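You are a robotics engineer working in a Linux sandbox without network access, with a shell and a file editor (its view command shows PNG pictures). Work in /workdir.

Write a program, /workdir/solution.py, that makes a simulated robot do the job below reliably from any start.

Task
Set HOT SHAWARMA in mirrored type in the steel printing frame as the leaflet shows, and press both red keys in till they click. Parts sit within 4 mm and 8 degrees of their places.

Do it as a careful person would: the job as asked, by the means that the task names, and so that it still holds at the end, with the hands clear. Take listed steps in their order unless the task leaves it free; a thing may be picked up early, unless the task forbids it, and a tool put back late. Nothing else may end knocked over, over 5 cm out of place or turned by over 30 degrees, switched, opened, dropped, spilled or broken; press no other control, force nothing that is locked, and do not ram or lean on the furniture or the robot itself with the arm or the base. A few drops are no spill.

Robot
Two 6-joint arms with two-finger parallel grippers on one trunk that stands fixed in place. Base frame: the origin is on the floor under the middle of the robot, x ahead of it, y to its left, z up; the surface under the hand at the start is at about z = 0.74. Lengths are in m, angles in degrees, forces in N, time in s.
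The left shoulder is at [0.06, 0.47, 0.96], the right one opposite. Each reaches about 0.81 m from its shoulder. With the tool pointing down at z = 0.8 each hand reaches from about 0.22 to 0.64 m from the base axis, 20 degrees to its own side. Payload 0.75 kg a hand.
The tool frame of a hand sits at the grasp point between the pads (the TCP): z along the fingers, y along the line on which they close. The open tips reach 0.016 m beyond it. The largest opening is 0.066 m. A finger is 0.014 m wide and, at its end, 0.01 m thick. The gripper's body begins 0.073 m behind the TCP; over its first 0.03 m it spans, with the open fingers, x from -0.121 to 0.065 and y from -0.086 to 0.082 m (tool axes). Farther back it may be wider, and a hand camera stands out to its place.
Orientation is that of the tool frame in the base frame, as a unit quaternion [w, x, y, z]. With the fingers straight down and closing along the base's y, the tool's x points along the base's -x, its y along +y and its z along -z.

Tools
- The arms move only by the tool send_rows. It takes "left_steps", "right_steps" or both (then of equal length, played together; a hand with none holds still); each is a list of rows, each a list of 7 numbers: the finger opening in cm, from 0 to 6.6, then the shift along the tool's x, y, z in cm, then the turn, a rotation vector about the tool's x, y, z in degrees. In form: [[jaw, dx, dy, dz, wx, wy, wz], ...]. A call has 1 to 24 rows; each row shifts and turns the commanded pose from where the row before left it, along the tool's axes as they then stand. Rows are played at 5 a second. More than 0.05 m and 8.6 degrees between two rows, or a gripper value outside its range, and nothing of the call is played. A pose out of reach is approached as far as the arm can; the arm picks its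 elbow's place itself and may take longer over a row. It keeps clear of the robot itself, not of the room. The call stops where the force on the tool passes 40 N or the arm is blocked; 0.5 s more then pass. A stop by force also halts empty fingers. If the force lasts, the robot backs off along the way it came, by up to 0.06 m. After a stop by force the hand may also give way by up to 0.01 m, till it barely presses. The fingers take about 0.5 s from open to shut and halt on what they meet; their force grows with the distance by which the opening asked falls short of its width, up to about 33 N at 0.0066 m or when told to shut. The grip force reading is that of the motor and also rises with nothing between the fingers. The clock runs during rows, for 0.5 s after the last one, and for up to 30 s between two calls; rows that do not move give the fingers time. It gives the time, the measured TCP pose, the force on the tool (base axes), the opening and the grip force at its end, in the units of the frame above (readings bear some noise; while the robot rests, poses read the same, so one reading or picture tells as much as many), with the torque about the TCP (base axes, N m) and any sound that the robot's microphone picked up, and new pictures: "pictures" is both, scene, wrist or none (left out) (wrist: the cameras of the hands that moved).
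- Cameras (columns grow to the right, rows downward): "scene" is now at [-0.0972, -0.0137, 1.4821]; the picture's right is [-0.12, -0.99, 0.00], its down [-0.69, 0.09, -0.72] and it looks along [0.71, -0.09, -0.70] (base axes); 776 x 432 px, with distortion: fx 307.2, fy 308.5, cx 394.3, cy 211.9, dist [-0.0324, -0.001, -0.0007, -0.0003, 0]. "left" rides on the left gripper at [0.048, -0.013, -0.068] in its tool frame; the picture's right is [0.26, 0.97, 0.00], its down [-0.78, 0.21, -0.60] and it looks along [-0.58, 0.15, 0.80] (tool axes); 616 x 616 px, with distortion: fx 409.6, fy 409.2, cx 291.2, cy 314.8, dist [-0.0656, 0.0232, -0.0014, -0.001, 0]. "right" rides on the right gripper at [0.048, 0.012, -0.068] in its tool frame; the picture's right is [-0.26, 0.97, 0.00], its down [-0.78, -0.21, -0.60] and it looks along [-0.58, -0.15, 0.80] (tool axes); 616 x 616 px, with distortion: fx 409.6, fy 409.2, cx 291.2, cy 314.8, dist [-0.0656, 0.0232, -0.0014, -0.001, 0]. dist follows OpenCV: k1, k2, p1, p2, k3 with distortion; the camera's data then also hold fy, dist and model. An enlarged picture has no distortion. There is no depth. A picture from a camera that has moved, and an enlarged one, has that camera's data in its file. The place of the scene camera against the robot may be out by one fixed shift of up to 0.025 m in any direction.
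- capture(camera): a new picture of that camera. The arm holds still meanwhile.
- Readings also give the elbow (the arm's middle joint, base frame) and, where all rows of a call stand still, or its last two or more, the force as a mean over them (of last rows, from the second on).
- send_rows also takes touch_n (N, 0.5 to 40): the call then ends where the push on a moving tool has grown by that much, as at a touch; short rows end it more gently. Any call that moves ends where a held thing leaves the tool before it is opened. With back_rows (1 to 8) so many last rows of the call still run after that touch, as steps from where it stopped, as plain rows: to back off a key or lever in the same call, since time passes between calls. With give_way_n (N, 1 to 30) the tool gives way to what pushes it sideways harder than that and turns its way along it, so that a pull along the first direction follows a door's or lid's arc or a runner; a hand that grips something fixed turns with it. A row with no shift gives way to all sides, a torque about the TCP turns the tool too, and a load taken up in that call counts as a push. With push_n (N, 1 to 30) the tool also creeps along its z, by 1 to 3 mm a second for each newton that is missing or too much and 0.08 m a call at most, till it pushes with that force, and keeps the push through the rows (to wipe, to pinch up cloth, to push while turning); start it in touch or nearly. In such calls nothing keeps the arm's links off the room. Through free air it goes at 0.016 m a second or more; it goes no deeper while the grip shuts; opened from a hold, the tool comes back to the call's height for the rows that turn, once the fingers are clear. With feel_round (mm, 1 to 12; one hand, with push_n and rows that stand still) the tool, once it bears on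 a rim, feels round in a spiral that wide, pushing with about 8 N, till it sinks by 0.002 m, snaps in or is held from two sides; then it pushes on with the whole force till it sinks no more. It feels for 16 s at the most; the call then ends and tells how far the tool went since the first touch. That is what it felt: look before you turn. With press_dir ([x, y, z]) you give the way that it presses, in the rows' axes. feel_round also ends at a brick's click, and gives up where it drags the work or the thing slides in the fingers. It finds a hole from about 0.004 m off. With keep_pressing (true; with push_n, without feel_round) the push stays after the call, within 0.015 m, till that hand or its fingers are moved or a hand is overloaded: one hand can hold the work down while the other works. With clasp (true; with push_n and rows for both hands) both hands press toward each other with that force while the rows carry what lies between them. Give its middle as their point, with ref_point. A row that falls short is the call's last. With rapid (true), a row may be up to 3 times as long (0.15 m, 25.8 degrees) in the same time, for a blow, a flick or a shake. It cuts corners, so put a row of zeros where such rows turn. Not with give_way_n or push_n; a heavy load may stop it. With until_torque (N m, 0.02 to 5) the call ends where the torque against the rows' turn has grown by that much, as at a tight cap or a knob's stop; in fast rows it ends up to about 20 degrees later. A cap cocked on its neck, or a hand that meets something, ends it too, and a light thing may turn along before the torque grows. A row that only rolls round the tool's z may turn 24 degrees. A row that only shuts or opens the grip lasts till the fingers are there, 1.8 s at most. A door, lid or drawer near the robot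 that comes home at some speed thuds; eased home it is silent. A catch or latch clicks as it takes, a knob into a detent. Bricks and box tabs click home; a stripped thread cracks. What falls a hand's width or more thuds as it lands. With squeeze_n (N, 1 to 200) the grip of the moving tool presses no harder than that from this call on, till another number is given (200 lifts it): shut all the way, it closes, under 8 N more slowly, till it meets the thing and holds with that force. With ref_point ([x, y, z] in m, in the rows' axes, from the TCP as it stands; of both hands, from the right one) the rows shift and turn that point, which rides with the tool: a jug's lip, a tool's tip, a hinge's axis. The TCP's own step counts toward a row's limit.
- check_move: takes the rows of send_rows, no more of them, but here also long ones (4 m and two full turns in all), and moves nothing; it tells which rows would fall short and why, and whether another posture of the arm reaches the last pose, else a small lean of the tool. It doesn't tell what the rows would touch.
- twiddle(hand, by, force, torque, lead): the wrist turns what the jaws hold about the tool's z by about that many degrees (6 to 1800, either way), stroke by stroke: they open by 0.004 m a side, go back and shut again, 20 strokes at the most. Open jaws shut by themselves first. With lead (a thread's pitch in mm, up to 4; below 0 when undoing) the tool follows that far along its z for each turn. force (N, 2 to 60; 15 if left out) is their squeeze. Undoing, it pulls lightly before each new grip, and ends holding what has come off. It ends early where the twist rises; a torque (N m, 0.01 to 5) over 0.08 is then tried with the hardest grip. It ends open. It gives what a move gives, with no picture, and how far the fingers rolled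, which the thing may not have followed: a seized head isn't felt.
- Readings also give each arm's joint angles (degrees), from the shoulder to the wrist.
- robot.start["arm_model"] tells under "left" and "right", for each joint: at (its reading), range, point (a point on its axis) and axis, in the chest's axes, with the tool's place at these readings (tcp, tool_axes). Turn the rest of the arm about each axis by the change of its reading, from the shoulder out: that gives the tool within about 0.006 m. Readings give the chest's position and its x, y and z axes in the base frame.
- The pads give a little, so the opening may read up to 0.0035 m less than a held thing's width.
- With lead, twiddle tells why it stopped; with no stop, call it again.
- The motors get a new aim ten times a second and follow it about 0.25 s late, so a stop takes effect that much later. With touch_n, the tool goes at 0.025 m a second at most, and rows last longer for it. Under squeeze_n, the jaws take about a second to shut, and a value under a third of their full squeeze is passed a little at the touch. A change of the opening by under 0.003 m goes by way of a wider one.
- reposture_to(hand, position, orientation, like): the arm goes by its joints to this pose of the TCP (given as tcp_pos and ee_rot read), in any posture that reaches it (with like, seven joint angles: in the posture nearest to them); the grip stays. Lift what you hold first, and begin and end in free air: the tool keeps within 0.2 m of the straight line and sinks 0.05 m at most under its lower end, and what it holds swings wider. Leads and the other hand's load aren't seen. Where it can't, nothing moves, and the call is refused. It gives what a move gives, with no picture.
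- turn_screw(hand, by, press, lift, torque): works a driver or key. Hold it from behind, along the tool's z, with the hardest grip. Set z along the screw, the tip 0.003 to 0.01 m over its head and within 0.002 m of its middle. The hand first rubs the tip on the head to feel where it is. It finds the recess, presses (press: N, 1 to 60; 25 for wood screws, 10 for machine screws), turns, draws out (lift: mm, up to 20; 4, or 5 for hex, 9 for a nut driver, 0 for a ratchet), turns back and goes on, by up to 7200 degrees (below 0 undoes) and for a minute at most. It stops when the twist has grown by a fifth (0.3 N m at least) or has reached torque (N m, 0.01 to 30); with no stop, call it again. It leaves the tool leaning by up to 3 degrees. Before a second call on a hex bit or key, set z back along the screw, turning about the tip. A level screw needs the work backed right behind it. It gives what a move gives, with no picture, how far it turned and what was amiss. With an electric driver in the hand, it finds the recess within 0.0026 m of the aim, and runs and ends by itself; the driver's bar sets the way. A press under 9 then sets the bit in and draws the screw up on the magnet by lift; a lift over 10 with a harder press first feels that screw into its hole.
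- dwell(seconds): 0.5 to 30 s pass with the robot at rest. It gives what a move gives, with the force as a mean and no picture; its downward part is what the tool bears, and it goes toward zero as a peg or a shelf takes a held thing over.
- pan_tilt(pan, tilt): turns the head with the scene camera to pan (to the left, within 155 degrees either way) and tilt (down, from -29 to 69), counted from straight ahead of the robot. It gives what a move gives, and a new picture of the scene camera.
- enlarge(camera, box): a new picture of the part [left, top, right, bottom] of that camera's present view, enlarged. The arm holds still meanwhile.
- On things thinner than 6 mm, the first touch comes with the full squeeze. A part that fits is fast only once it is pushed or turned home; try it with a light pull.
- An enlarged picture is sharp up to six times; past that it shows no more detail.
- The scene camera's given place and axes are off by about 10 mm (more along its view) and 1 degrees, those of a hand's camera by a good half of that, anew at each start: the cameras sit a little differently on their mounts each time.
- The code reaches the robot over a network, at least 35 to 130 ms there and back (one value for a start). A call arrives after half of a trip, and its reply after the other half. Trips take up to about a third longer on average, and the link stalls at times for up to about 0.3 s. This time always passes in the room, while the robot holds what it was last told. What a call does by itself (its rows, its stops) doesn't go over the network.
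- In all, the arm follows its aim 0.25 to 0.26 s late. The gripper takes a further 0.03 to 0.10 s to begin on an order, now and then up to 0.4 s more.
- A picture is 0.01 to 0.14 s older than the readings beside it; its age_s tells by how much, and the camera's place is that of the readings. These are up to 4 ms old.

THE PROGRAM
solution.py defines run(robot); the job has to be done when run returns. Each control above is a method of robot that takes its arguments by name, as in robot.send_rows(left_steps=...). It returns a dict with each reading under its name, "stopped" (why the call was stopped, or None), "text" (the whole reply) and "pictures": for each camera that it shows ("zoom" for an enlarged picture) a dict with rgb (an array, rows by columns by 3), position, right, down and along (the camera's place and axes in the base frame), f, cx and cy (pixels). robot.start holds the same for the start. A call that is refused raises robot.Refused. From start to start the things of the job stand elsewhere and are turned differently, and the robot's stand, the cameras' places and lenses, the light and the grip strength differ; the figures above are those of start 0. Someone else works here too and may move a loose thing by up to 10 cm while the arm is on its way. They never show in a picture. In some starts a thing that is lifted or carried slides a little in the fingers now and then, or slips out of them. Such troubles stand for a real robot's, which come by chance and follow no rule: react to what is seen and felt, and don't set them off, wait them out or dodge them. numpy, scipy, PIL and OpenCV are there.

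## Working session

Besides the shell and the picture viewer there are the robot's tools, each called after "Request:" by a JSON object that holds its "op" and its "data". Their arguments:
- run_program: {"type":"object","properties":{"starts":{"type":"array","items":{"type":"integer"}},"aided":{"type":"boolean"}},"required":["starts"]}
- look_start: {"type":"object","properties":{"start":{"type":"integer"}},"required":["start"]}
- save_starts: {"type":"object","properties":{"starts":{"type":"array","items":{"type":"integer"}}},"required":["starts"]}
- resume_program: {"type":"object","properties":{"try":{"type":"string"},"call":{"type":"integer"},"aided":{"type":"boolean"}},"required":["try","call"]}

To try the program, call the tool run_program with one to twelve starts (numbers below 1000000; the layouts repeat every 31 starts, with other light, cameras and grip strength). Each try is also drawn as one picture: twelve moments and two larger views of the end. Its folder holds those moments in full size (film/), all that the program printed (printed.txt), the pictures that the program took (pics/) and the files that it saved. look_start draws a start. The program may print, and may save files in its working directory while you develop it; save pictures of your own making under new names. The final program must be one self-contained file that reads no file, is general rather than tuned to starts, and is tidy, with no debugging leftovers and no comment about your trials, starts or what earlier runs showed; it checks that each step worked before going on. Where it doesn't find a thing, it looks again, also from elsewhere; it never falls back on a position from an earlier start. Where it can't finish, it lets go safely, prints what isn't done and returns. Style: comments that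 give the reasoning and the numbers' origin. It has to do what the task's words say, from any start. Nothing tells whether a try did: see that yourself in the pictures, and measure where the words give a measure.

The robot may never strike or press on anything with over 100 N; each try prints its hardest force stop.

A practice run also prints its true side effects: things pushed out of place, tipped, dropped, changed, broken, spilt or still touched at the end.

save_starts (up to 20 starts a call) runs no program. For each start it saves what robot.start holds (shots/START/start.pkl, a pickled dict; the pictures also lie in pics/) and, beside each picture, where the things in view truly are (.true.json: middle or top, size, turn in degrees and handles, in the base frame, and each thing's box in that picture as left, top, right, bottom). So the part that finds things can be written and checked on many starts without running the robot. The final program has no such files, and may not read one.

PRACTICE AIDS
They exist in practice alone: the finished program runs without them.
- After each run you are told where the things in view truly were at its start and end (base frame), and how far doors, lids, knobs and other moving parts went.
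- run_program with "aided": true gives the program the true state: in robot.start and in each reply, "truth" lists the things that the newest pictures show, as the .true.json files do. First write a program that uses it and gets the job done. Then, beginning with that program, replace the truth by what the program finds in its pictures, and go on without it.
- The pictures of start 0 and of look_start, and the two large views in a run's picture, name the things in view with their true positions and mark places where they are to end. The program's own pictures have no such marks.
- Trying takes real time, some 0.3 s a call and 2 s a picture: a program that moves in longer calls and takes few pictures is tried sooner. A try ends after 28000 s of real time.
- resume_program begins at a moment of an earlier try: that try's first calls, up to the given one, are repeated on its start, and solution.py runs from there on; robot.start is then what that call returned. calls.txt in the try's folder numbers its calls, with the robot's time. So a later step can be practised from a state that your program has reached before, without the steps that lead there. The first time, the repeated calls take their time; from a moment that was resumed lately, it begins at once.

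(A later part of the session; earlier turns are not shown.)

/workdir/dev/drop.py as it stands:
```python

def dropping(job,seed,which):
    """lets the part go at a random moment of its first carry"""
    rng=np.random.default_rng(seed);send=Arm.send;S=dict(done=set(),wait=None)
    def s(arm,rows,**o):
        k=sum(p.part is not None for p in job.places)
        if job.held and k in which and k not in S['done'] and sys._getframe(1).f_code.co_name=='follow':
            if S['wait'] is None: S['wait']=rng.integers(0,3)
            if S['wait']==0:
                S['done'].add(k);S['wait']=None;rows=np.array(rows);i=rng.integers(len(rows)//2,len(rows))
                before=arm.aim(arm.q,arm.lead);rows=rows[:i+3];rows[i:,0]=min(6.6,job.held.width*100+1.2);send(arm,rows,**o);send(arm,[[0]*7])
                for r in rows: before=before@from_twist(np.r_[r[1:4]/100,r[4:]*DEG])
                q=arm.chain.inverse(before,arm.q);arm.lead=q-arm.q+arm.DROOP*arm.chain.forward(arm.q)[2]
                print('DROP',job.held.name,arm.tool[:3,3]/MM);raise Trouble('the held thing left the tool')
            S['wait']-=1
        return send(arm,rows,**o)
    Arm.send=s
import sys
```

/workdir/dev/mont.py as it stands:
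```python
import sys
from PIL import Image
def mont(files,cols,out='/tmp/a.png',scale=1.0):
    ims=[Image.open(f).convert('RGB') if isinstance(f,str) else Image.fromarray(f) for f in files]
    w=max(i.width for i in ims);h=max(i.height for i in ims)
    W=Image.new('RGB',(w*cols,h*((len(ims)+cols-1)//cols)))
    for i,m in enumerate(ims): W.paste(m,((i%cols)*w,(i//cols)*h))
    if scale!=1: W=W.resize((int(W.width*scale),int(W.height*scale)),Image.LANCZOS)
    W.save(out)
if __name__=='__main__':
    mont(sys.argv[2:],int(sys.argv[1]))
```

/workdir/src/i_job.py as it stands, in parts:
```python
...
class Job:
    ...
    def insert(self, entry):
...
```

Request:
{"op": "resume_program", "data": {"try": "022_start33", "call": 55, "aided": true}}

```text
start 33: the program ran to its end; ended at 714 s after 398 calls; force stops 0; side effects: none; picture: runs/024_start33/film.png
truly, at the start (base frame, m): steel printing frame middle [0.306, -0.186, 0.749], turned -84.0 degrees; yellow spacing bar middle [0.4, -0.358, 0.746], turned -156.0 degrees; spit picture block middle [0.42, -0.208, 0.752], turned -122.0 degrees; letter h block middle [0.43, -0.137, 0.752], turned 39.0 degrees; letter o block middle [0.409, -0.033, 0.752], turned -94.0 degrees; letter t block middle [0.553, -0.012, 0.752], turned -87.0 degrees; spit picture block middle [0.593, -0.109, 0.752], turned -69.0 degrees; letter s block middle [0.443, -0.283, 0.752], turned -105.0 degrees; letter h block middle [0.262, 0.081, 0.752], turned 163.0 degrees; letter a block middle [0.527, -0.124, 0.752], turned -21.0 degrees; letter w block middle [0.521, -0.067, 0.752], turned 99.0 degrees; letter a block middle [0.581, -0.177, 0.752], turned -83.0 degrees; letter r block middle [0.563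, 0.108, 0.752], turned -30.0 degrees; letter m block middle [0.375, 0.021, 0.752], turned -12.0 degrees; letter a block middle [0.512, 0.033, 0.752], turned 60.0 degrees; red locking key middle [0.455, 0.092, 0.75], turned -175.0 degrees
truly, at the end (base frame, m): steel printing frame middle [0.306, -0.186, 0.749], turned -84.0 degrees; yellow spacing bar middle [0.305, -0.186, 0.752], turned -84.0 degrees; spit picture block middle [0.335, -0.244, 0.758], turned 96.0 degrees; letter h block middle [0.331, -0.208, 0.758], turned -84.0 degrees; letter o block middle [0.329, -0.182, 0.758], turned 98.0 degrees; letter t block middle [0.397, -0.169, 0.752], turned 90.0 degrees; spit picture block middle [0.593, -0.109, 0.752], turned -69.0 degrees; letter s block middle [0.443, -0.283, 0.752], turned -105.0 degrees; letter h block middle [0.262, 0.081, 0.752], turned 163.0 degrees; letter a block middle [0.527, -0.124, 0.752], turned -21.0 degrees; letter w block middle [0.521, -0.067, 0.752], turned 99.0 degrees; letter a block middle [0.581, -0.177, 0.752], turned -83.0 degrees; letter r block middle [0.563, 0.108, 0.752], turned -30.0 degrees; letter m block middle [0.375, 0.021, 0.752], turned -12.0 degrees; letter a block middle [0.512, 0.033, 0.752], turned 60.0 degrees; red locking key middle [0.455, 0.092, 0.75], turned -175.0 degrees
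DONE []
```

```bash
cd /workdir; cut -c1-210 runs/024_start33/log.txt | grep -v "^frame\|^survey\|^TROUBLE\|^after"
```

```text
plan bar 0.3 ('right', 0) 0.0 0 0.0 0.0 0.0
pick #2 bar 1.00/88 [ 1.2  0.8 -2.  -0.1  0.2  0. ]
DROP bar [ 305.9 -195.3  799.8]
Trouble: the held thing left the tool
locate bar [ 326.  -228.5  759.6] [-6.8 -2.7  6.9] 1005 814 49
stray #5 True
fetch bar 41.8 (('right', 0, np.float64(1.0), 2, np.float64(0.0)), -14.999999999999998, array([347. , -55.2, 748. ]), array([0.5, 0.9, 0. ]))
pick #6 bar 0.36/69 [ 0.2 -0.1 -0.2  0.1 -0.3  0. ]
grip -12.0
Trouble: the fingers did not close squarely on the bar
locate bar [ 320.5 -231.1  759.1] [-0.2 -1.  -9.9] 952 844 5
stray #9 True
fetch bar 2.1 (('right', 0, np.float64(1.0), 0, np.float64(0.0)), 0.0, array([310.,  30., 740.]), array([0., 0., 1.]))
pick #10 bar 1.00/72 [ 0.3 -0.1 -0.2 -2.1 -1.2  0.1]
held #11 bar 0.95/37 [-0.3  0.1  0.7 -0.1  0.8 -0.4]
plan bar 0.5 ('right', 0) 0.0 0 5.0 0.0 0.1
pick #15 bar 0.98/85 [-0.2  0.5  1.2  0.1 -0.1  0.3]
held #16 bar 1.00/40 [-0.  -0.2 -0.7 -0.3  0.2 -0.2]
steps [-4.7 -3.2 19.3] [-2.1 -4.3 15.6] [ 0.3 -5.1 14.7] [ 0.4 -5.5 12.9] [ 0.7 -5.7 12.7] [-0.3  0.3 12.1] [ 0.7 -0.4  9.7] [0.2 0.3 8.1] [0.3 0.8 2. ] -1000.0
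placed #17 bar 0.95/83 [-0.9 -0.4 -0.1  0.5 -1.1  0.1]
plan spit 0.0 ('right', 2) 0.0 0 0.0 0.0 0.0
pick #18 spit 0.82/341 [ 0.2  0.4  0.5  0.  -0.1 -0.1]
DROP spit [ 328.7 -237.5  806.7]
Trouble: the held thing left the tool
locate spit [ 335.5 -243.6  762.5] [-5.6 -0.9  8.2] 1836 1467 577
stray #21 True
fetch spit 0.9 (('right', 3, np.float64(0.0), 0, np.float64(0.0)), -14.999999999999998, array([450., -30., 740.]), array([-0.,  0.,  1.]))
pick #22 spit 0.97/356 [ 0.5 -0.4  1.5  2.3 -0.5 -0.2]
held #23 spit 0.95/326 [-0.2  0.7 -1.1  2.7 -0.4 -0.1]
placed #26 bar 0.72/110 [-0.2  0.1 -0.1  0.1 -0.5  0.1]
plan spit 9.4 ('right', 1) 0.0 0 10.0 0.0 [310. -30.]
pick #27 spit 0.99/356 [ 0.5  0.3  1.3  0.2 -0.1 -0.2]
held #28 spit 0.89/317 [-0.   0.3  2.   0.6  0.2 -0.1]
plan spit 0.0 ('right', 0) 0.0 0 0.0 0.0 0.0
pick #29 spit 0.94/341 [-0.4 -0.1  1.  -0.  -0.1 -0. ]
held #30 spit 0.81/306 [ 0.  -0.1  0.1  0.3  0.2 -0.2]
steps [-6.1 -4.5 18.7] [-5.5 -3.4 10.9] [-6.7  0.9 11.8] [-6.7  0.2  7.1] [-6.9  1.2  2.7] [-0.7  1.6  3.6] -1000.0
DROP spit [ 329.1 -249.3  775.9]
Trouble: the held thing left the tool
held #31 spit 0.77/313 [ 3.6  0.1 -2.   0.3 -0.2  0.3]
placed #33 spit 0.04/190 [-0.2  0.3  0.3  0.2  0.9  0.7]
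placed #34 spit 0.02/190 [-0.6  0.1 -0.4  0.  -0.  -0. ]
vacate spit spit
locate spit [ 411.1 -211.3  749.2] [-0.1 -0.4 10. ] 1720 1434 7
stray #35 True
placed #36 bar 0.75/110 [-0.5 -0.2 -0.3  0.2 -0.4  0.3]
plan spit 0.3 ('right', 0) 0.0 0 0.0 0.0 0.0
pick #37 spit 0.91/375 [-0.5 -0.1 -0.   0.  -0.1  0.1]
held #38 spit 0.82/307 [ 0.2 -0.1  0.3  0.3 -0.3  0. ]
steps [-6.9 -3.8 18.2] [-6.6 -3.4 10.5] [-7.3 -0.2 11.7] [-8.8 -0.4  7.3] [-9.   0.2  2.6] [-1.6  0.3  2.4] [-0.6  0.3  2.5] -1000.0
placed #39 spit 0.77/190 [ 0.3  0.   0.2  0.3 -0.6 -0.1]
plan H 0.0 ('right', 0) -1.0 0 0.0 0.0 0.0
pick #40 H 0.85/185 [-0.1  0.2  0.5  0.   0.  -0.1]
held #41 H 0.69/135 [ 1.1 -0.2  1.   0.2  0.2  0.1]
steps [-8.  -3.6 19.2] [-8.3 -5.9 11.5] [-8.1  0.7 11.6] [-8.2  0.3  8.1] [-8.2  0.5  3.8] [-0.6  0.5  4.5] -3.7
DROP H [ 325.1 -207.9  776. ]
Trouble: the held thing left the tool
held #42 H 0.89/142 [-1.2 -0.1 -3.3 -0.3  0.   0. ]
placed #44 spit 0.94/190 [-0.5  0.4  0.2  0.2  0.6  0.3]
placed #44 H 0.21/80 [ 0.   0.2  0.4 -0.3 -0.2  0.8]
placed #45 H 0.20/80 [-0.4 -0.  -0.1  0.2  0.1  1.1]
vacate H H
locate H [ 391.7 -170.2  749.4] [-0.1 -0.  10. ] 1148 1014 18
stray #46 True
placed #47 spit 0.95/190 [-0.6  0.3  0.   0.1  0.6  0.3]
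plan H 0.3 ('right', 2) -1.0 0 0.0 0.0 0.0
pick #48 H 0.91/185 [ 0.  -0.5 -0.1 -0.  -0.  -0.1]
held #49 H 0.69/138 [ 0.4  0.2  0.7 -0.1 -0.5  0.1]
steps [-7.9 -4.2 19. ] [-7.5 -4.3 11.5] [-5.6  0.6 12.3] [-5.7  0.3  7.7] [-6.1  0.7  3.5] [-1.   1.1  5. ] -2.2
placed #50 H 1.00/80 [ 1.4 -0.2  1.2  0.2  0.4  0.6]
plan O 0.0 ('right', 0) -1.0 0 0.0 0.0 0.0
pick #51 O 0.92/191 [-0.5  0.3  0.6  0.   0.1 -0.6]
held #52 O 0.75/142 [-0.7 -0.4  1.4 -0.2 -0.8  0.3]
steps [-8.1 -3.7 19.7] [-7.9 -4.1 10.9] [-7.6  0.6 11.3] [-7.7  0.4  8. ] [-7.8  1.3  4.4] [-2.   0.5  5.1] [-1.7  0.9  6.4] -1.6
placed #53 O 0.93/84 [-2.3 -0.2  0.8 -0.2 -0.   1. ]
plan T 15.2 ('right', 1) 0.0 0 30.0 10.0 [430. -90.]
pick #54 T 0.82/139 [ 0.5  0.3  1.3  0.2  0.  -0. ]
grip -0.9
DROP T [429.  -97.8 799.9]
Trouble: the held thing left the tool
placed #57 spit 0.96/190 [-0.7  0.5 -0.   0.2  0.4 -0.2]
placed #57 H 0.91/80 [ 0.2  0.3  0.4  0.2  0.  -0.1]
placed #57 O 0.90/84 [-0.8 -0.6  0.1 -0.5  0.4  0.5]
plan T 0.6 ('right', 2) 1.0 0 0.0 0.0 0.0
pick #58 T 0.95/149 [ 0.4 -0.4  0.1  0.  -0.1  0.2]
held #59 T 0.84/105 [-0.2  0.3 -0.4 -0.2 -0.5 -0.1]
steps [-7.1 -3.8 19.7] [-7.9 -3.7 11.3] [-7.5  0.3 11.8] [-8.1 -0.3  6.9] [-8.2  1.   2.5] [-0.9  0.9  3.1] -2.1
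DROP T [ 320.6 -174.   776.1]
Trouble: the held thing left the tool
held #60 T 0.83/103 [-1.8  0.2 -1.4  0.6 -0.6  0.1]
saved end call 398
time 684.3335888385773
```

```bash
cd /workdir; python3 -c "
import sys;sys.path.insert(0,'dev')
from mont import mont
mont(['runs/024_start33/s%03d.jpg'%n for n in (5,9,21)],1,scale=.75)"
```

```text
(no output)
```

View /tmp/a.png

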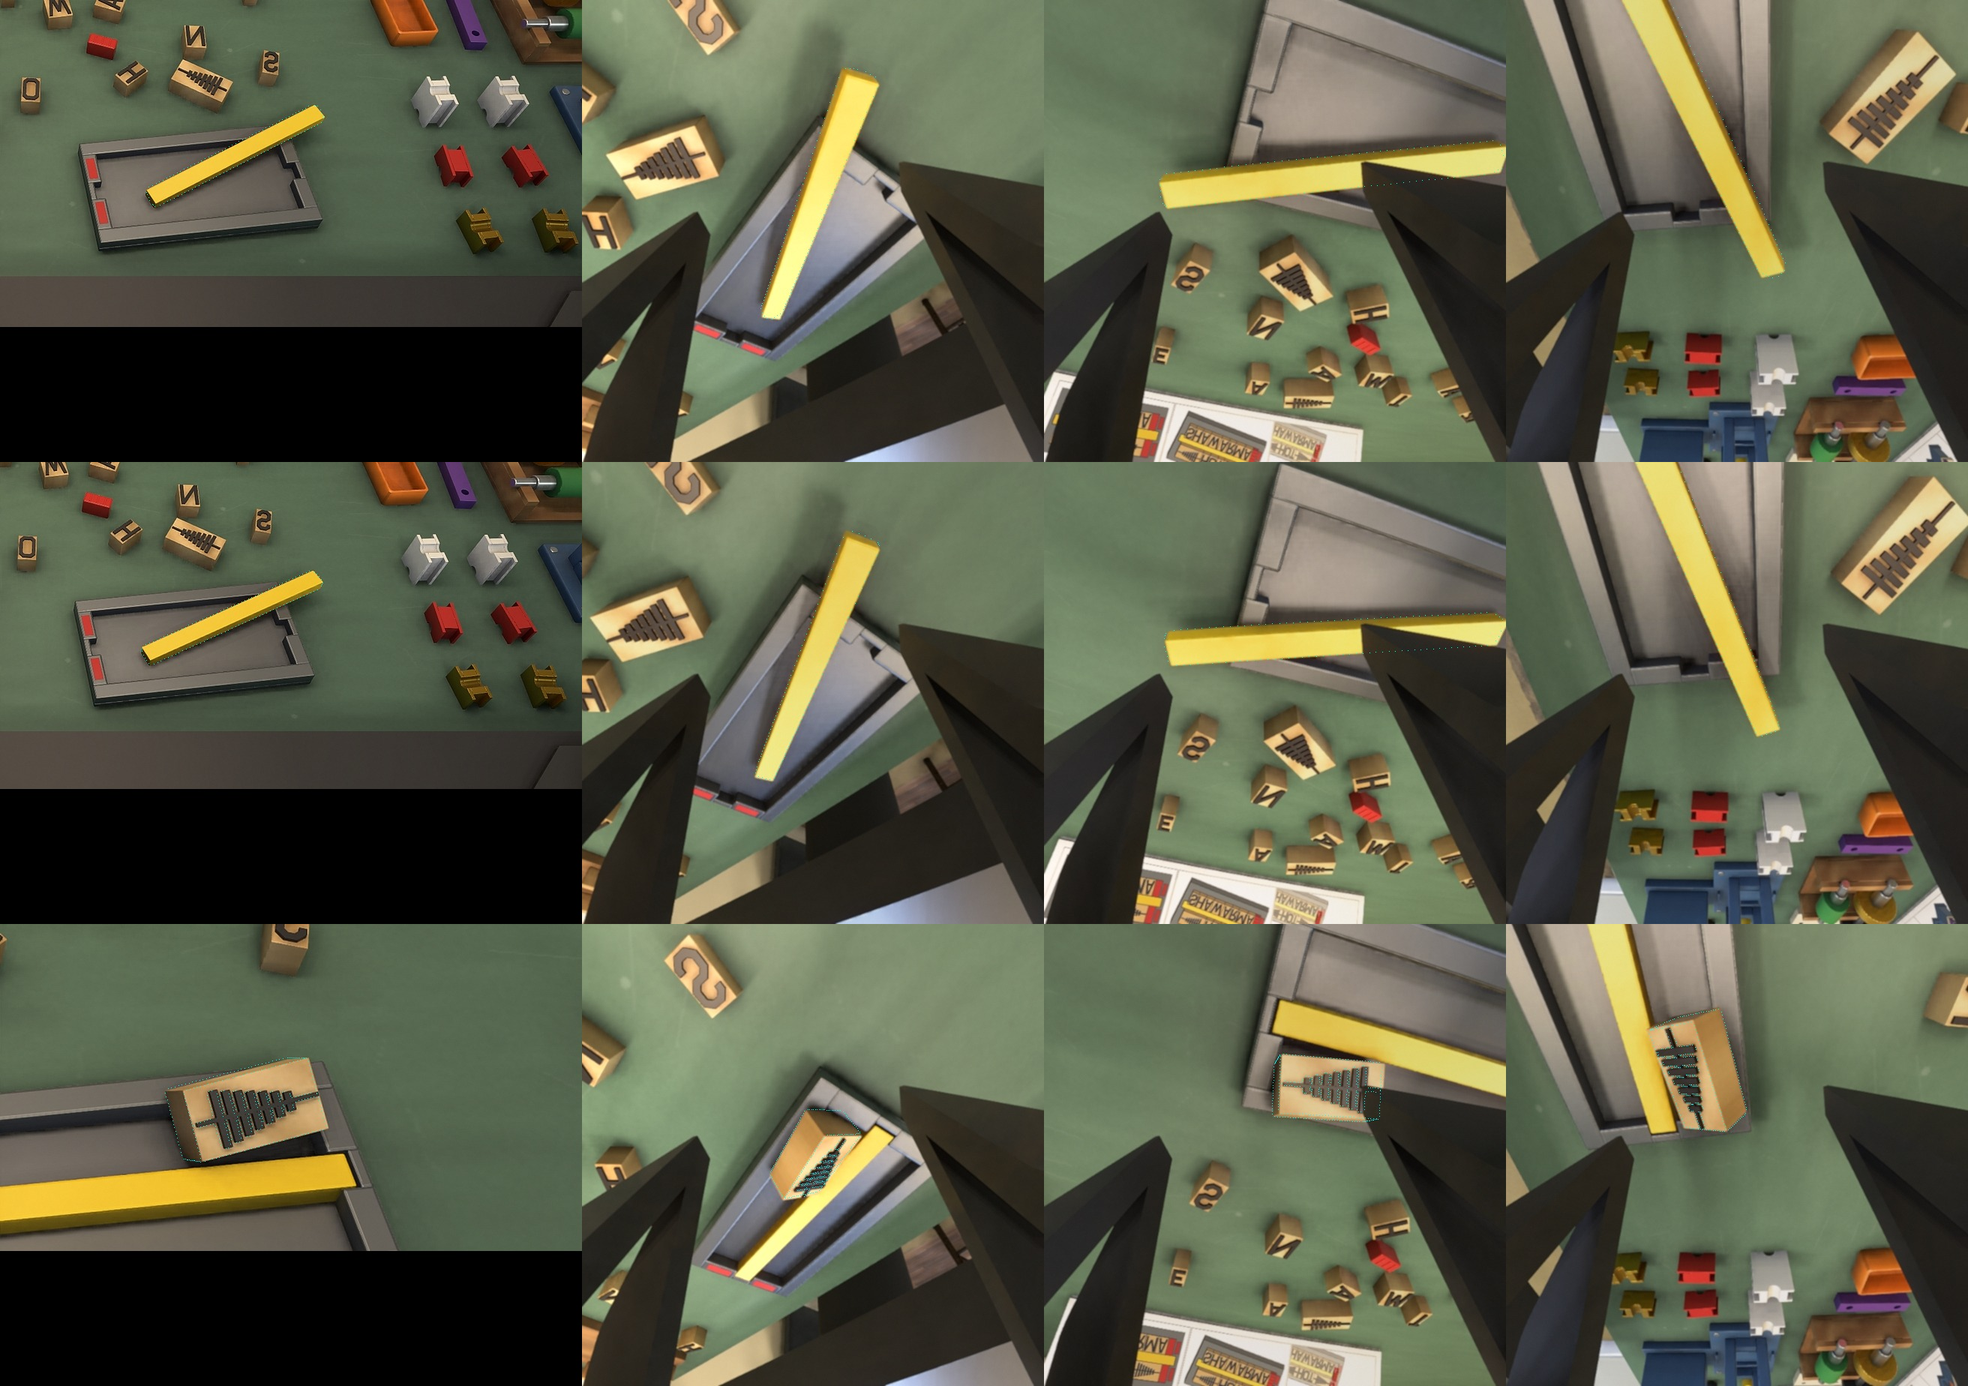

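Request:
{"op": "run_program", "data": {"starts": [31,32,34,37,39,40], "aided": true}}

```text
start 31: the program ran to its end; ended at 799 s after 606 calls; force stops 0; side effects: none; picture: runs/025_start31/film.png
truly, at the start (base frame, m): steel printing frame middle [0.322, -0.143, 0.749], turned -89.0 degrees; yellow spacing bar middle [0.321, -0.339, 0.746], turned -40.0 degrees; spit picture block middle [0.554, -0.226, 0.752], turned 56.0 degrees; letter h block middle [0.538, 0.095, 0.752], turned -126.0 degrees; letter o block middle [0.447, -0.146, 0.752], turned -126.0 degrees; letter t block middle [0.442, -0.28, 0.752], turned -179.0 degrees; spit picture block middle [0.471, 0.011, 0.752], turned -67.0 degrees; letter s block middle [0.592, -0.15, 0.752], turned 66.0 degrees; letter h block middle [0.484, -0.271, 0.752], turned -40.0 degrees; letter a block middle [0.534, 0.013, 0.752], turned -38.0 degrees; letter w block middle [0.512, -0.152, 0.752], turned 170.0 degrees; letter a block middle [0.536, -0.355, 0.752], turned 150.0 degrees; letter r block middle [0.352, 0.122, 0.752], turned -141.0 degrees; letter m block middle [0.359, 0.012, 0.752], turned 150.0 degrees; letter a block middle [0.249, 0.106, 0.752], turned -41.0 degrees; red locking key middle [0.453, 0.074, 0.75], turned -168.0 degrees
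truly, at the end (base frame, m): steel printing frame middle [0.323, -0.143, 0.749], turned -89.0 degrees; yellow spacing bar middle [0.323, -0.143, 0.752], turned -89.0 degrees; spit picture block middle [0.347, -0.204, 0.758], turned 91.0 degrees; letter h block middle [0.3, -0.207, 0.758], turned 91.0 degrees; letter o block middle [0.346, -0.149, 0.758], turned -89.0 degrees; letter t block middle [0.346, -0.132, 0.758], turned -89.0 degrees; spit picture block middle [0.345, -0.097, 0.758], turned -89.0 degrees; letter s block middle [0.3, -0.224, 0.758], turned 91.0 degrees; letter h block middle [0.346, -0.167, 0.758], turned 91.0 degrees; letter a block middle [0.298, -0.08, 0.758], turned -89.0 degrees; letter w block middle [0.3, -0.165, 0.758], turned -89.0 degrees; letter a block middle [0.3, -0.188, 0.758], turned -89.0 degrees; letter r block middle [0.299, -0.123, 0.758], turned -89.0 degrees; letter m block middle [0.298, -0.102, 0.758], turned -89.0 degrees; letter a block middle [0.299, -0.141, 0.758], turned -89.0 degrees; red locking key middle [0.298, -0.061, 0.756], turned 91.0 degrees
DONE []

start 32: the program ran to its end; ended at 1143 s after 844 calls; force stops 0; side effects: none; picture: runs/025_start32/film.png
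truly, at the start (base frame, m): steel printing frame middle [0.324, -0.026, 0.749], turned -89.0 degrees; yellow spacing bar middle [0.352, -0.187, 0.746], turned 15.0 degrees; spit picture block middle [0.483, 0.144, 0.752], turned 68.0 degrees; letter h block middle [0.562, -0.23, 0.752], turned 47.0 degrees; letter o block middle [0.592, -0.01, 0.752], turned -59.0 degrees; letter t block middle [0.495, -0.166, 0.752], turned -5.0 degrees; spit picture block middle [0.283, 0.162, 0.752], turned -156.0 degrees; letter s block middle [0.424, 0.112, 0.752], turned -2.0 degrees; letter h block middle [0.538, 0.008, 0.752], turned -47.0 degrees; letter a block middle [0.566, 0.131, 0.752], turned -140.0 degrees; letter w block middle [0.414, -0.042, 0.752], turned 176.0 degrees; letter a block middle [0.57, -0.138, 0.752], turned -145.0 degrees; letter r block middle [0.632, 0.175, 0.752], turned -175.0 degrees; letter m block middle [0.475, 0.022, 0.752], turned -89.0 degrees; letter a block middle [0.373, 0.175, 0.752], turned 71.0 degrees; red locking key middle [0.416, 0.043, 0.75], turned -31.0 degrees
truly, at the end (base frame, m): steel printing frame middle [0.324, -0.027, 0.749], turned -89.0 degrees; yellow spacing bar middle [0.325, -0.027, 0.752], turned 91.0 degrees; spit picture block middle [0.35, -0.087, 0.758], turned 91.0 degrees; letter h block middle [0.348, -0.051, 0.758], turned 91.0 degrees; letter o block middle [0.348, -0.032, 0.758], turned 91.0 degrees; letter t block middle [0.348, -0.015, 0.758], turned -89.0 degrees; spit picture block middle [0.347, 0.02, 0.758], turned -89.0 degrees; letter s block middle [0.303, -0.108, 0.758], turned -89.0 degrees; letter h block middle [0.303, -0.091, 0.758], turned -89.0 degrees; letter a block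 middle [0.3, 0.036, 0.758], turned -88.0 degrees; letter w block middle [0.301, -0.049, 0.758], turned -89.0 degrees; letter a block middle [0.301, -0.025, 0.758], turned -89.0 degrees; letter r block middle [0.301, -0.007, 0.758], turned -88.0 degrees; letter m block middle [0.3, 0.014, 0.758], turned -88.0 degrees; letter a block middle [0.302, -0.072, 0.758], turned -89.0 degrees; red locking key middle [0.346, 0.056, 0.756], turned -89.0 degrees
DONE []

start 34: the program ran to its end; ended at 1160 s after 849 calls; force stops 0; side effects: none; picture: runs/025_start34/film.png
truly, at the start (base frame, m): steel printing frame middle [0.294, -0.147, 0.749], turned -87.0 degrees; yellow spacing bar middle [0.358, -0.318, 0.746], turned 1.0 degrees; spit picture block middle [0.608, -0.387, 0.752], turned 68.0 degrees; letter h block middle [0.429, -0.15, 0.752], turned 98.0 degrees; letter o block middle [0.591, 0.078, 0.752], turned 46.0 degrees; letter t block middle [0.38, -0.373, 0.752], turned -122.0 degrees; spit picture block middle [0.457, -0.086, 0.752], turned 38.0 degrees; letter s block middle [0.396, 0.059, 0.752], turned 177.0 degrees; letter h block middle [0.641, 0.139, 0.752], turned -30.0 degrees; letter a block middle [0.328, -0.004, 0.752], turned -99.0 degrees; letter w block middle [0.609, -0.133, 0.752], turned -154.0 degrees; letter a block middle [0.465, -0.26, 0.752], turned -137.0 degrees; letter r block middle [0.444, 0.032, 0.752], turned 94.0 degrees; letter m block middle [0.348, 0.098, 0.752], turned -27.0 degrees; letter a block middle [0.243, 0.098, 0.752], turned 30.0 degrees; red locking key middle [0.385, -0.237, 0.75], turned -3.0 degrees
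truly, at the end (base frame, m): steel printing frame middle [0.294, -0.147, 0.749], turned -87.0 degrees; yellow spacing bar middle [0.294, -0.147, 0.752], turned 93.0 degrees; spit picture block middle [0.315, -0.099, 0.758], turned -87.0 degrees; letter h block middle [0.319, -0.17, 0.758], turned -87.0 degrees; letter o block middle [0.318, -0.152, 0.758], turned 93.0 degrees; letter t block middle [0.317, -0.135, 0.758], turned -87.0 degrees; spit picture block middle [0.321, -0.207, 0.758], turned 93.0 degrees; letter s block middle [0.275, -0.229, 0.758], turned 93.0 degrees; letter h block middle [0.274, -0.212, 0.758], turned -87.0 degrees; letter a block middle [0.27, -0.146, 0.758], turned -87.0 degrees; letter w block middle [0.272, -0.169, 0.758], turned -87.0 degrees; letter a block middle [0.273, -0.193, 0.758], turned -87.0 degrees; letter r block middle [0.27, -0.127, 0.758], turned -87.0 degrees; letter m block middle [0.268, -0.107, 0.758], turned -87.0 degrees; letter a block middle [0.267, -0.085, 0.758], turned -87.0 degrees; red locking key middle [0.313, -0.064, 0.756], turned 92.0 degrees
DONE []

start 37: the program ran to its end; ended at 822 s after 629 calls; force stops 0; side effects: none; picture: runs/025_start37/film.png
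truly, at the start (base frame, m): steel printing frame middle [0.29, -0.069, 0.749], turned -90.0 degrees; yellow spacing bar middle [0.392, -0.127, 0.746], turned 85.0 degrees; spit picture block middle [0.392, 0.13, 0.752], turned -103.0 degrees; letter h block middle [0.607, -0.076, 0.752], turned -8.0 degrees; letter o block middle [0.453, 0.029, 0.752], turned 10.0 degrees; letter t block middle [0.48, -0.246, 0.752], turned 97.0 degrees; spit picture block middle [0.574, 0.278, 0.752], turned 50.0 degrees; letter s block middle [0.312, 0.151, 0.752], turned -165.0 degrees; letter h block middle [0.295, 0.206, 0.752], turned -148.0 degrees; letter a block middle [0.454, 0.081, 0.752], turned -75.0 degrees; letter w block middle [0.606, -0.133, 0.752], turned 78.0 degrees; letter a block middle [0.418, -0.273, 0.752], turned -109.0 degrees; letter r block middle [0.575, -0.26, 0.752], turned 3.0 degrees; letter m block middle [0.606, 0.183, 0.752], turned -141.0 degrees; letter a block middle [0.253, 0.123, 0.752], turned 128.0 degrees; red locking key middle [0.399, 0.069, 0.75], turned -159.0 degrees
truly, at the end (base frame, m): steel printing frame middle [0.29, -0.069, 0.749], turned -90.0 degrees; yellow spacing bar middle [0.29, -0.07, 0.752], turned 90.0 degrees; spit picture block middle [0.314, -0.131, 0.758], turned 90.0 degrees; letter h block middle [0.267, -0.134, 0.758], turned -90.0 degrees; letter o block middle [0.314, -0.075, 0.758], turned -90.0 degrees; letter t block middle [0.314, -0.058, 0.758], turned -90.0 degrees; spit picture block middle [0.313, -0.023, 0.758], turned -90.0 degrees; letter s block middle [0.268, -0.151, 0.758], turned -90.0 degrees; letter h block middle [0.314, -0.094, 0.758], turned 90.0 degrees; letter a block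 middle [0.267, -0.068, 0.758], turned -89.0 degrees; letter w block middle [0.267, -0.091, 0.758], turned -89.0 degrees; letter a block middle [0.267, -0.115, 0.758], turned -90.0 degrees; letter r block middle [0.266, -0.049, 0.758], turned -89.0 degrees; letter m block middle [0.266, -0.029, 0.758], turned -89.0 degrees; letter a block middle [0.266, -0.007, 0.758], turned -89.0 degrees; red locking key middle [0.313, 0.013, 0.756], turned -90.0 degrees
DONE []

start 39: the program ran to its end; ended at 1050 s after 800 calls; force stops 0; side effects: none; picture: runs/025_start39/film.png
truly, at the start (base frame, m): steel printing frame middle [0.273, -0.052, 0.749], turned -86.0 degrees; yellow spacing bar middle [0.353, -0.209, 0.746], turned 13.0 degrees; spit picture block middle [0.41, -0.123, 0.752], turned -19.0 degrees; letter h block middle [0.578, -0.008, 0.752], turned -74.0 degrees; letter o block middle [0.482, -0.174, 0.752], turned 147.0 degrees; letter t block middle [0.403, -0.062, 0.752], turned 102.0 degrees; spit picture block middle [0.36, 0.121, 0.752], turned -102.0 degrees; letter s block middle [0.456, 0.127, 0.752], turned -96.0 degrees; letter h block middle [0.55, -0.251, 0.752], turned -66.0 degrees; letter a block middle [0.439, 0.082, 0.752], turned 137.0 degrees; letter w block middle [0.446, 0.023, 0.752], turned -165.0 degrees; letter a block middle [0.426, -0.283, 0.752], turned 66.0 degrees; letter r block middle [0.559, -0.082, 0.752], turned 149.0 degrees; letter m block middle [0.565, 0.117, 0.752], turned 62.0 degrees; letter a block middle [0.353, 0.207, 0.752], turned 123.0 degrees; red locking key middle [0.296, 0.115, 0.75], turned -63.0 degrees
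truly, at the end (base frame, m): steel printing frame middle [0.273, -0.052, 0.749], turned -86.0 degrees; yellow spacing bar middle [0.273, -0.052, 0.752], turned 94.0 degrees; spit picture block middle [0.301, -0.111, 0.758], turned 94.0 degrees; letter h block middle [0.254, -0.117, 0.758], turned -86.0 degrees; letter o block middle [0.297, -0.056, 0.758], turned 94.0 degrees; letter t block middle [0.296, -0.039, 0.758], turned -86.0 degrees; spit picture block middle [0.293, -0.004, 0.758], turned -86.0 degrees; letter s block middle [0.255, -0.134, 0.758], turned -86.0 degrees; letter h block middle [0.298, -0.075, 0.758], turned 94.0 degrees; letter a block middle [0.249, -0.052, 0.758], turned -86.0 degrees; letter w block middle [0.251, -0.075, 0.758], turned -86.0 degrees; letter a block middle [0.253, -0.098, 0.758], turned -86.0 degrees; letter r block middle [0.248, -0.033, 0.758], turned -86.0 degrees; letter m block middle [0.247, -0.013, 0.758], turned -86.0 degrees; letter a block middle [0.245, 0.009, 0.758], turned -86.0 degrees; red locking key middle [0.29, 0.032, 0.756], turned -86.0 degrees
DONE []

start 40: the program ran to its end; ended at 997 s after 715 calls; force stops 0; side effects: none; picture: runs/025_start40/film.png
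truly, at the start (base frame, m): steel printing frame middle [0.31, 0.005, 0.749], turned -90.0 degrees; yellow spacing bar middle [0.347, -0.17, 0.746], turned 1.0 degrees; spit picture block middle [0.554, 0.252, 0.752], turned 62.0 degrees; letter h block middle [0.41, -0.12, 0.752], turned 128.0 degrees; letter o block middle [0.451, -0.013, 0.752], turned -64.0 degrees; letter t block middle [0.253, -0.121, 0.752], turned 92.0 degrees; spit picture block middle [0.296, 0.197, 0.752], turned -113.0 degrees; letter s block middle [0.355, 0.18, 0.752], turned -117.0 degrees; letter h block middle [0.501, -0.227, 0.752], turned -21.0 degrees; letter a block middle [0.356, 0.241, 0.752], turned -41.0 degrees; letter w block middle [0.557, -0.187, 0.752], turned -49.0 degrees; letter a block middle [0.424, -0.216, 0.752], turned 62.0 degrees; letter r block middle [0.402, -0.06, 0.752], turned -78.0 degrees; letter m block middle [0.584, 0.064, 0.752], turned -165.0 degrees; letter a block middle [0.406, 0.115, 0.752], turned 133.0 degrees; red locking key middle [0.521, 0.052, 0.75], turned -156.0 degrees
truly, at the end (base frame, m): steel printing frame middle [0.31, 0.005, 0.749], turned -90.0 degrees; yellow spacing bar middle [0.31, 0.004, 0.752], turned 90.0 degrees; spit picture block middle [0.334, 0.051, 0.758], turned -90.0 degrees; letter h block middle [0.334, -0.02, 0.758], turned 90.0 degrees; letter o block middle [0.334, -0.001, 0.758], turned -90.0 degrees; letter t block middle [0.334, 0.016, 0.758], turned -90.0 degrees; spit picture block middle [0.334, -0.057, 0.758], turned 90.0 degrees; letter s block middle [0.287, -0.076, 0.758], turned -90.0 degrees; letter h block middle [0.287, -0.059, 0.758], turned -90.0 degrees; letter a block middle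 [0.287, -0.04, 0.758], turned -90.0 degrees; letter w block middle [0.286, -0.017, 0.758], turned -90.0 degrees; letter a block middle [0.287, 0.007, 0.758], turned -90.0 degrees; letter r block middle [0.287, 0.025, 0.758], turned -90.0 degrees; letter m block middle [0.287, 0.046, 0.758], turned -90.0 degrees; letter a block middle [0.287, 0.068, 0.758], turned -90.0 degrees; red locking key middle [0.287, 0.086, 0.756], turned 91.0 degrees
DONE []
```

```bash
cd /workdir; ls; ls runs | tail -20; wc -l src/* dev/dbg.py dev/drop.py dev/x12.py; cp -r src dev/src_025
```

```text
dev
lay.py
pics
runs
shots
solution.py
src
start0
022_start31
022_start32
022_start33
022_start34
022_start35
022_start37
022_start38
022_start39
022_start40
022_start42
022_start43
022_start44
023_start44
024_start33
025_start31
025_start32
025_start34
025_start37
025_start39
025_start40
    82 src/a_geom.py
   208 src/b_model.py
   193 src/c_view.py
   186 src/d_search.py
   246 src/e_arm.py
   100 src/f_calibrate.py
    99 src/g_space.py
   105 src/g_stray.py
   248 src/h_plan.py
   526 src/i_job.py
    90 dev/dbg.py
    18 dev/drop.py
     7 dev/x12.py
  2108 total
```

```bash
cd /workdir; for d in runs/025_start*; do echo == $d; grep -E "DROP|Trouble|locate|fetch|nudge|vacate|JUDGE|VmHWM|sweep|peer" $d/log.txt | cut -c1-220; done
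```

```text
== runs/025_start31
DROP bar [ 319.1 -343.2  794.2]
Trouble: the held thing left the tool
DROP O [ 449.  -151.2  802.5]
Trouble: the held thing left the tool
DROP T [ 437.2 -213.7  803.3]
Trouble: the held thing left the tool
DROP S [ 590.9 -160.6  806.6]
Trouble: the held thing left the tool
DROP M [300.6 -97.5 805.4]
Trouble: the held thing left the tool
locate M [293.8 -94.6 762.6] [6.4 0.2 7.7] 1666 1422 390
fetch M 8.5 (('right', 1, np.float64(-1.0), 1, np.float64(0.0)), 45.0, array([430.,  10., 740.]), array([0., 0., 1.]))
DROP A [532.2  11.6 806. ]
Trouble: the held thing left the tool
time 1075.8770880699158 ['VmHWM:\t  272136 kB\n']
JUDGE ['key [ -2.6 -47.2  -0. ] 0', 'key [-2.6  0.  -0. ] 0']
== runs/025_start32
DROP bar [ 365.1 -185.5  794.6]
Trouble: the held thing left the tool
DROP H [ 575.3 -230.5  806.9]
Trouble: the held thing left the tool
DROP T [410.6 -66.4 809.1]
Trouble: the held thing left the tool
locate T [ 449.4 -118.3  746.4] [7.1 7.1 0.2] 1218 1149 22
fetch T 25.8 (('right', 2, np.float64(0.0), 0, np.float64(0.0)), 0.0, array([ 418.5, -130. ,  747.5]), array([1., 0., 0.]))
locate T [ 428.6 -130.1  747.8] [10.   0.  -0.8] 1238 1176 26
fetch T 25.6 (('right', 0, np.float64(0.0), 0, np.float64(0.0)), 0.0, array([460. , -95.7, 747.5]), array([-0.9,  0.5,  0. ]))
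locate T [451.8 -91.  746.9] [-8.6  5.   1. ] 1272 1134 70
fetch T 3.5 (('right', 0, np.float64(1.0), 0, np.float64(0.0)), -29.999999999999996, array([451.5, -92.6, 741.9]), array([-0.1,  0.2,  1. ]))
DROP S [312.9 -93.7 815.6]
Trouble: the held thing left the tool
locate S [308.5 -72.1 760. ] [-1.9  9.8  1.1] 1375 1264 163
fetch S 25.6 (('right', 1, np.float64(0.0), 0, np.float64(0.0)), 0.0, array([ 450. , -101.5,  748. ]), array([-0.,  1.,  0.]))
locate S [450.1 -90.6 747.8] [ 0.  10.  -0.3] 1223 1138 28
fetch S 20.3 (('left', 0, np.float64(1.0), 0, np.float64(0.0)), 45.0, array([467. , 150. , 742.1]), array([ 0.3, -0. ,  1. ]))
DROP A [337.1  15.3 814.9]
Trouble: the held thing left the tool
locate A [229.5 140.7 751.5] [  0.7   0.3 -10. ] 1054 984 31
fetch A 45.0 (('left', 1, np.float64(1.0), 1, np.float64(0.0)), -29.999999999999996, array([490. ,  81.1, 760.4]), array([-0. , -1. , -0.3]))
Trouble: the fingers did not close squarely on the A
locate A [230.2 141.4 750.1] [-7.4 -6.7  0.8] 1108 1023 49
fetch A 38.4 (('left', 3, np.float64(1.0), 2, np.float64(0.0)), -29.999999999999996, array([410. ,  98.5, 750. ]), array([-0.,  1.,  0.]))
locate A [411.3 105.8 749.9] [-0.1 10.   0.1] 1361 1265 34
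fetch A 6.9 (('left', 2, np.float64(0.0), 0, np.float64(0.0)), 45.0, array([407. , 110. , 742.6]), array([0.3, 0. , 1. ]))
DROP M [485.2  24.6 805. ]
Trouble: the held thing left the tool
time 1483.9779870510101 ['VmHWM:\t  271936 kB\n']
JUDGE ['key [-2.8 -0.2 -0. ] 0', 'key [-2.8 47.  -0. ] 0']
== runs/025_start34
DROP T [ 318.9 -126.8  810.8]
Trouble: the held thing left the tool
locate T [ 356.6 -280.8  748. ] [10.   0.5 -0.3] 1268 1177 35
fetch T 25.4 (('right', 1, np.float64(0.0), 0, np.float64(0.0)), 0.0, array([384.3, -80. , 747.5]), array([0.5, 0.9, 0. ]))
locate T [389.3 -69.7 746.8] [4.8 8.7 0.5] 1212 1130 23
fetch T 25.4 (('right', 0, np.float64(0.0), 0, np.float64(0.0)), 0.0, array([381.5, -50. , 747.5]), array([-1.,  0.,  0.]))
locate T [372.3 -48.1 747.2] [-10.   -0.   -0.2] 1221 1120 25
fetch T 5.3 (('right', 0, np.float64(0.0), 0, np.float64(0.0)), -29.999999999999996, array([427.4,  88.5, 741.9]), array([0.2, 0.1, 1. ]))
DROP S [ 283.4 -217.8  813.5]
Trouble: the held thing left the tool
locate S [ 269.7 -154.4  764.2] [-6.3  1.  -7.7] 1233 1162 71
fetch S 27.7 (('right', 1, np.float64(0.0), 0, np.float64(0.0)), -29.999999999999996, array([395.6, -79.6, 760.4]), array([-0.5,  0.8, -0.3]))
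locate S [398.8 -78.3 754.8] [-5.5  8.3  0.2] 1100 959 71
fetch S 2.5 (('right', 1, np.float64(0.0), 0, np.float64(0.0)), -29.999999999999996, array([387. ,  10. , 743.9]), array([0.3, 0. , 1. ]))
DROP H [639.3 134.8 801.4]
Trouble: the held thing left the tool
DROP A [ 317.4 -213.4  809.1]
Trouble: the held thing left the tool
DROP R [447.3  21.6 812.1]
Trouble: the held thing left the tool
Trouble: the M is not where it was
locate M [353.7  90.4 753.5] [ 0.5 -0.6 10. ] 1555 1167 96
Trouble: the fingers do not get down beside the M
locate M [354.6  90.1 752.9] [-0.2 -0.5 10. ] 1528 1167 76
DROP key [307.8 -53.2 810.7]
Trouble: the held thing left the tool
time 1463.3832802772522 ['VmHWM:\t  270100 kB\n']
JUDGE ['key [-2.1 -0.3  0. ] -1', 'key [-2.1 46.9  0. ] -1']
== runs/025_start37
DROP H [311.1 -79.6 800.4]
Trouble: the held thing left the tool
locate H [320.8 -51.3 762. ] [-7.1  1.4  6.9] 1278 1131 277
fetch H 2.7 (('right', 1, np.float64(0.0), 0, np.float64(0.0)), -29.999999999999996, array([391.5,   7.4, 743.9]), array([-0.1,  0.2,  1. ]))
DROP T [ 481.8 -249.   803.7]
Trouble: the held thing left the tool
DROP spit [578.1 274.5 806.4]
Trouble: the held thing left the tool
DROP H [605.9 -77.7 805.1]
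Trouble: the held thing left the tool
DROP A [457.6  77.1 805.8]
Trouble: the held thing left the tool
DROP R [ 576.1 -261.1  802.9]
Trouble: the held thing left the tool
time 1133.548633813858 ['VmHWM:\t  274060 kB\n']
JUDGE ['key [-2.2 -0.6  0. ] 0', 'key [-2.2 46.6  0. ] 0']
== runs/025_start39
DROP bar [ 305.5 -126.5  803.8]
Trouble: the held thing left the tool
DROP H [ 412.4 -156.5  808.2]
Trouble: the held thing left the tool
locate H [ 441.4 -187.3  748.5] [ 8.7 -4.9  0.3] 1372 1308 37
fetch H 4.5 (('right', 2, np.float64(-1.0), 0, np.float64(0.0)), -29.999999999999996, array([ 371.5, -112.6,  742.3]), array([-0.1,  0.2,  1. ]))
DROP O [ 479.  -174.4  801.8]
Trouble: the held thing left the tool
DROP H [463.4 -47.6 804.5]
Trouble: the held thing left the tool
locate H [538.  -38.3 748.6] [7.2 6.9 0.4] 1418 1356 12
fetch H 34.3 (('right', 0, np.float64(0.0), 1, np.float64(0.0)), 14.999999999999998, array([378.5, -10. , 749. ]), array([1., 0., 0.]))
locate H [388.7  -8.3 748.4] [10.   0.   0.3] 1315 1228 18
fetch H 25.5 (('right', 1, np.float64(0.0), 0, np.float64(0.0)), 0.0, array([390. , -18.5, 749. ]), array([ 0., -1.,  0.]))
locate H [389.4 -28.7 748.8] [  0.1 -10.   -0. ] 1297 1223 25
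fetch H 4.5 (('right', 0, np.float64(0.0), 0, np.float64(0.0)), -29.999999999999996, array([371.5,   7.4, 742.3]), array([-0.1,  0.2,  1. ]))
DROP M [557.9 116.2 806.8]
Trouble: the held thing left the tool
DROP key [309.8  11.3 811. ]
Trouble: the held thing left the tool
locate key [426.4 -41.6 747. ] [-1.7 -9.8  0.5] 1075 1009 4
fetch key 3.7 (('right', 2, np.float64(0.0), 0, np.float64(0.0)), -29.999999999999996, array([430. ,  27.4, 741.8]), array([-0. ,  0.3,  1. ]))
time 1347.9975249767303 ['VmHWM:\t  279956 kB\n']
JUDGE ['key [-2.8 -0.8  0. ] 0', 'key [-2.8 46.4  0. ] 0']
== runs/025_start40
DROP spit [296.5 197.4 802.8]
Trouble: the held thing left the tool
DROP H [ 407.5 -118.4  803.3]
Trouble: the held thing left the tool
Trouble: the fingers do not get down beside the T
DROP H [ 501.8 -224.4  805.5]
Trouble: the held thing left the tool
DROP A [333.7 -61.1 808.9]
Trouble: the held thing left the tool
locate A [ 380.6 -100.1  750.8] [ -0.6   0.2 -10. ] 1287 1167 19
fetch A 28.5 (('right', 0, np.float64(1.0), 0, np.float64(0.0)), -29.999999999999996, array([ 435.6, -119.6,  755.6]), array([-0.5,  0.8, -0.3]))
DROP R [282.5  33.7 802.6]
Trouble: the held thing left the tool
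locate R [292.8  72.5 760.4] [-6.8 -0.1 -7.3] 1353 1312 41
fetch R 28.7 (('left', 2, np.float64(0.0), 0, np.float64(0.0)), -29.999999999999996, array([410. , -38.9, 754.2]), array([-0. , -1. , -0.3]))
locate R [410.5 -48.7 748.1] [ -0.1 -10.    1. ] 1248 1136 36
fetch R 3.6 (('right', 2, np.float64(0.0), 0, np.float64(0.0)), -29.999999999999996, array([411.5, -52.6, 742.2]), array([-0.1,  0.2,  1. ]))
DROP A [406.5 117.4 801. ]
Trouble: the held thing left the tool
time 1327.949007987976 ['VmHWM:\t  270076 kB\n']
JUDGE ['key [ -1.2 -46.6   0. ] 1']
```

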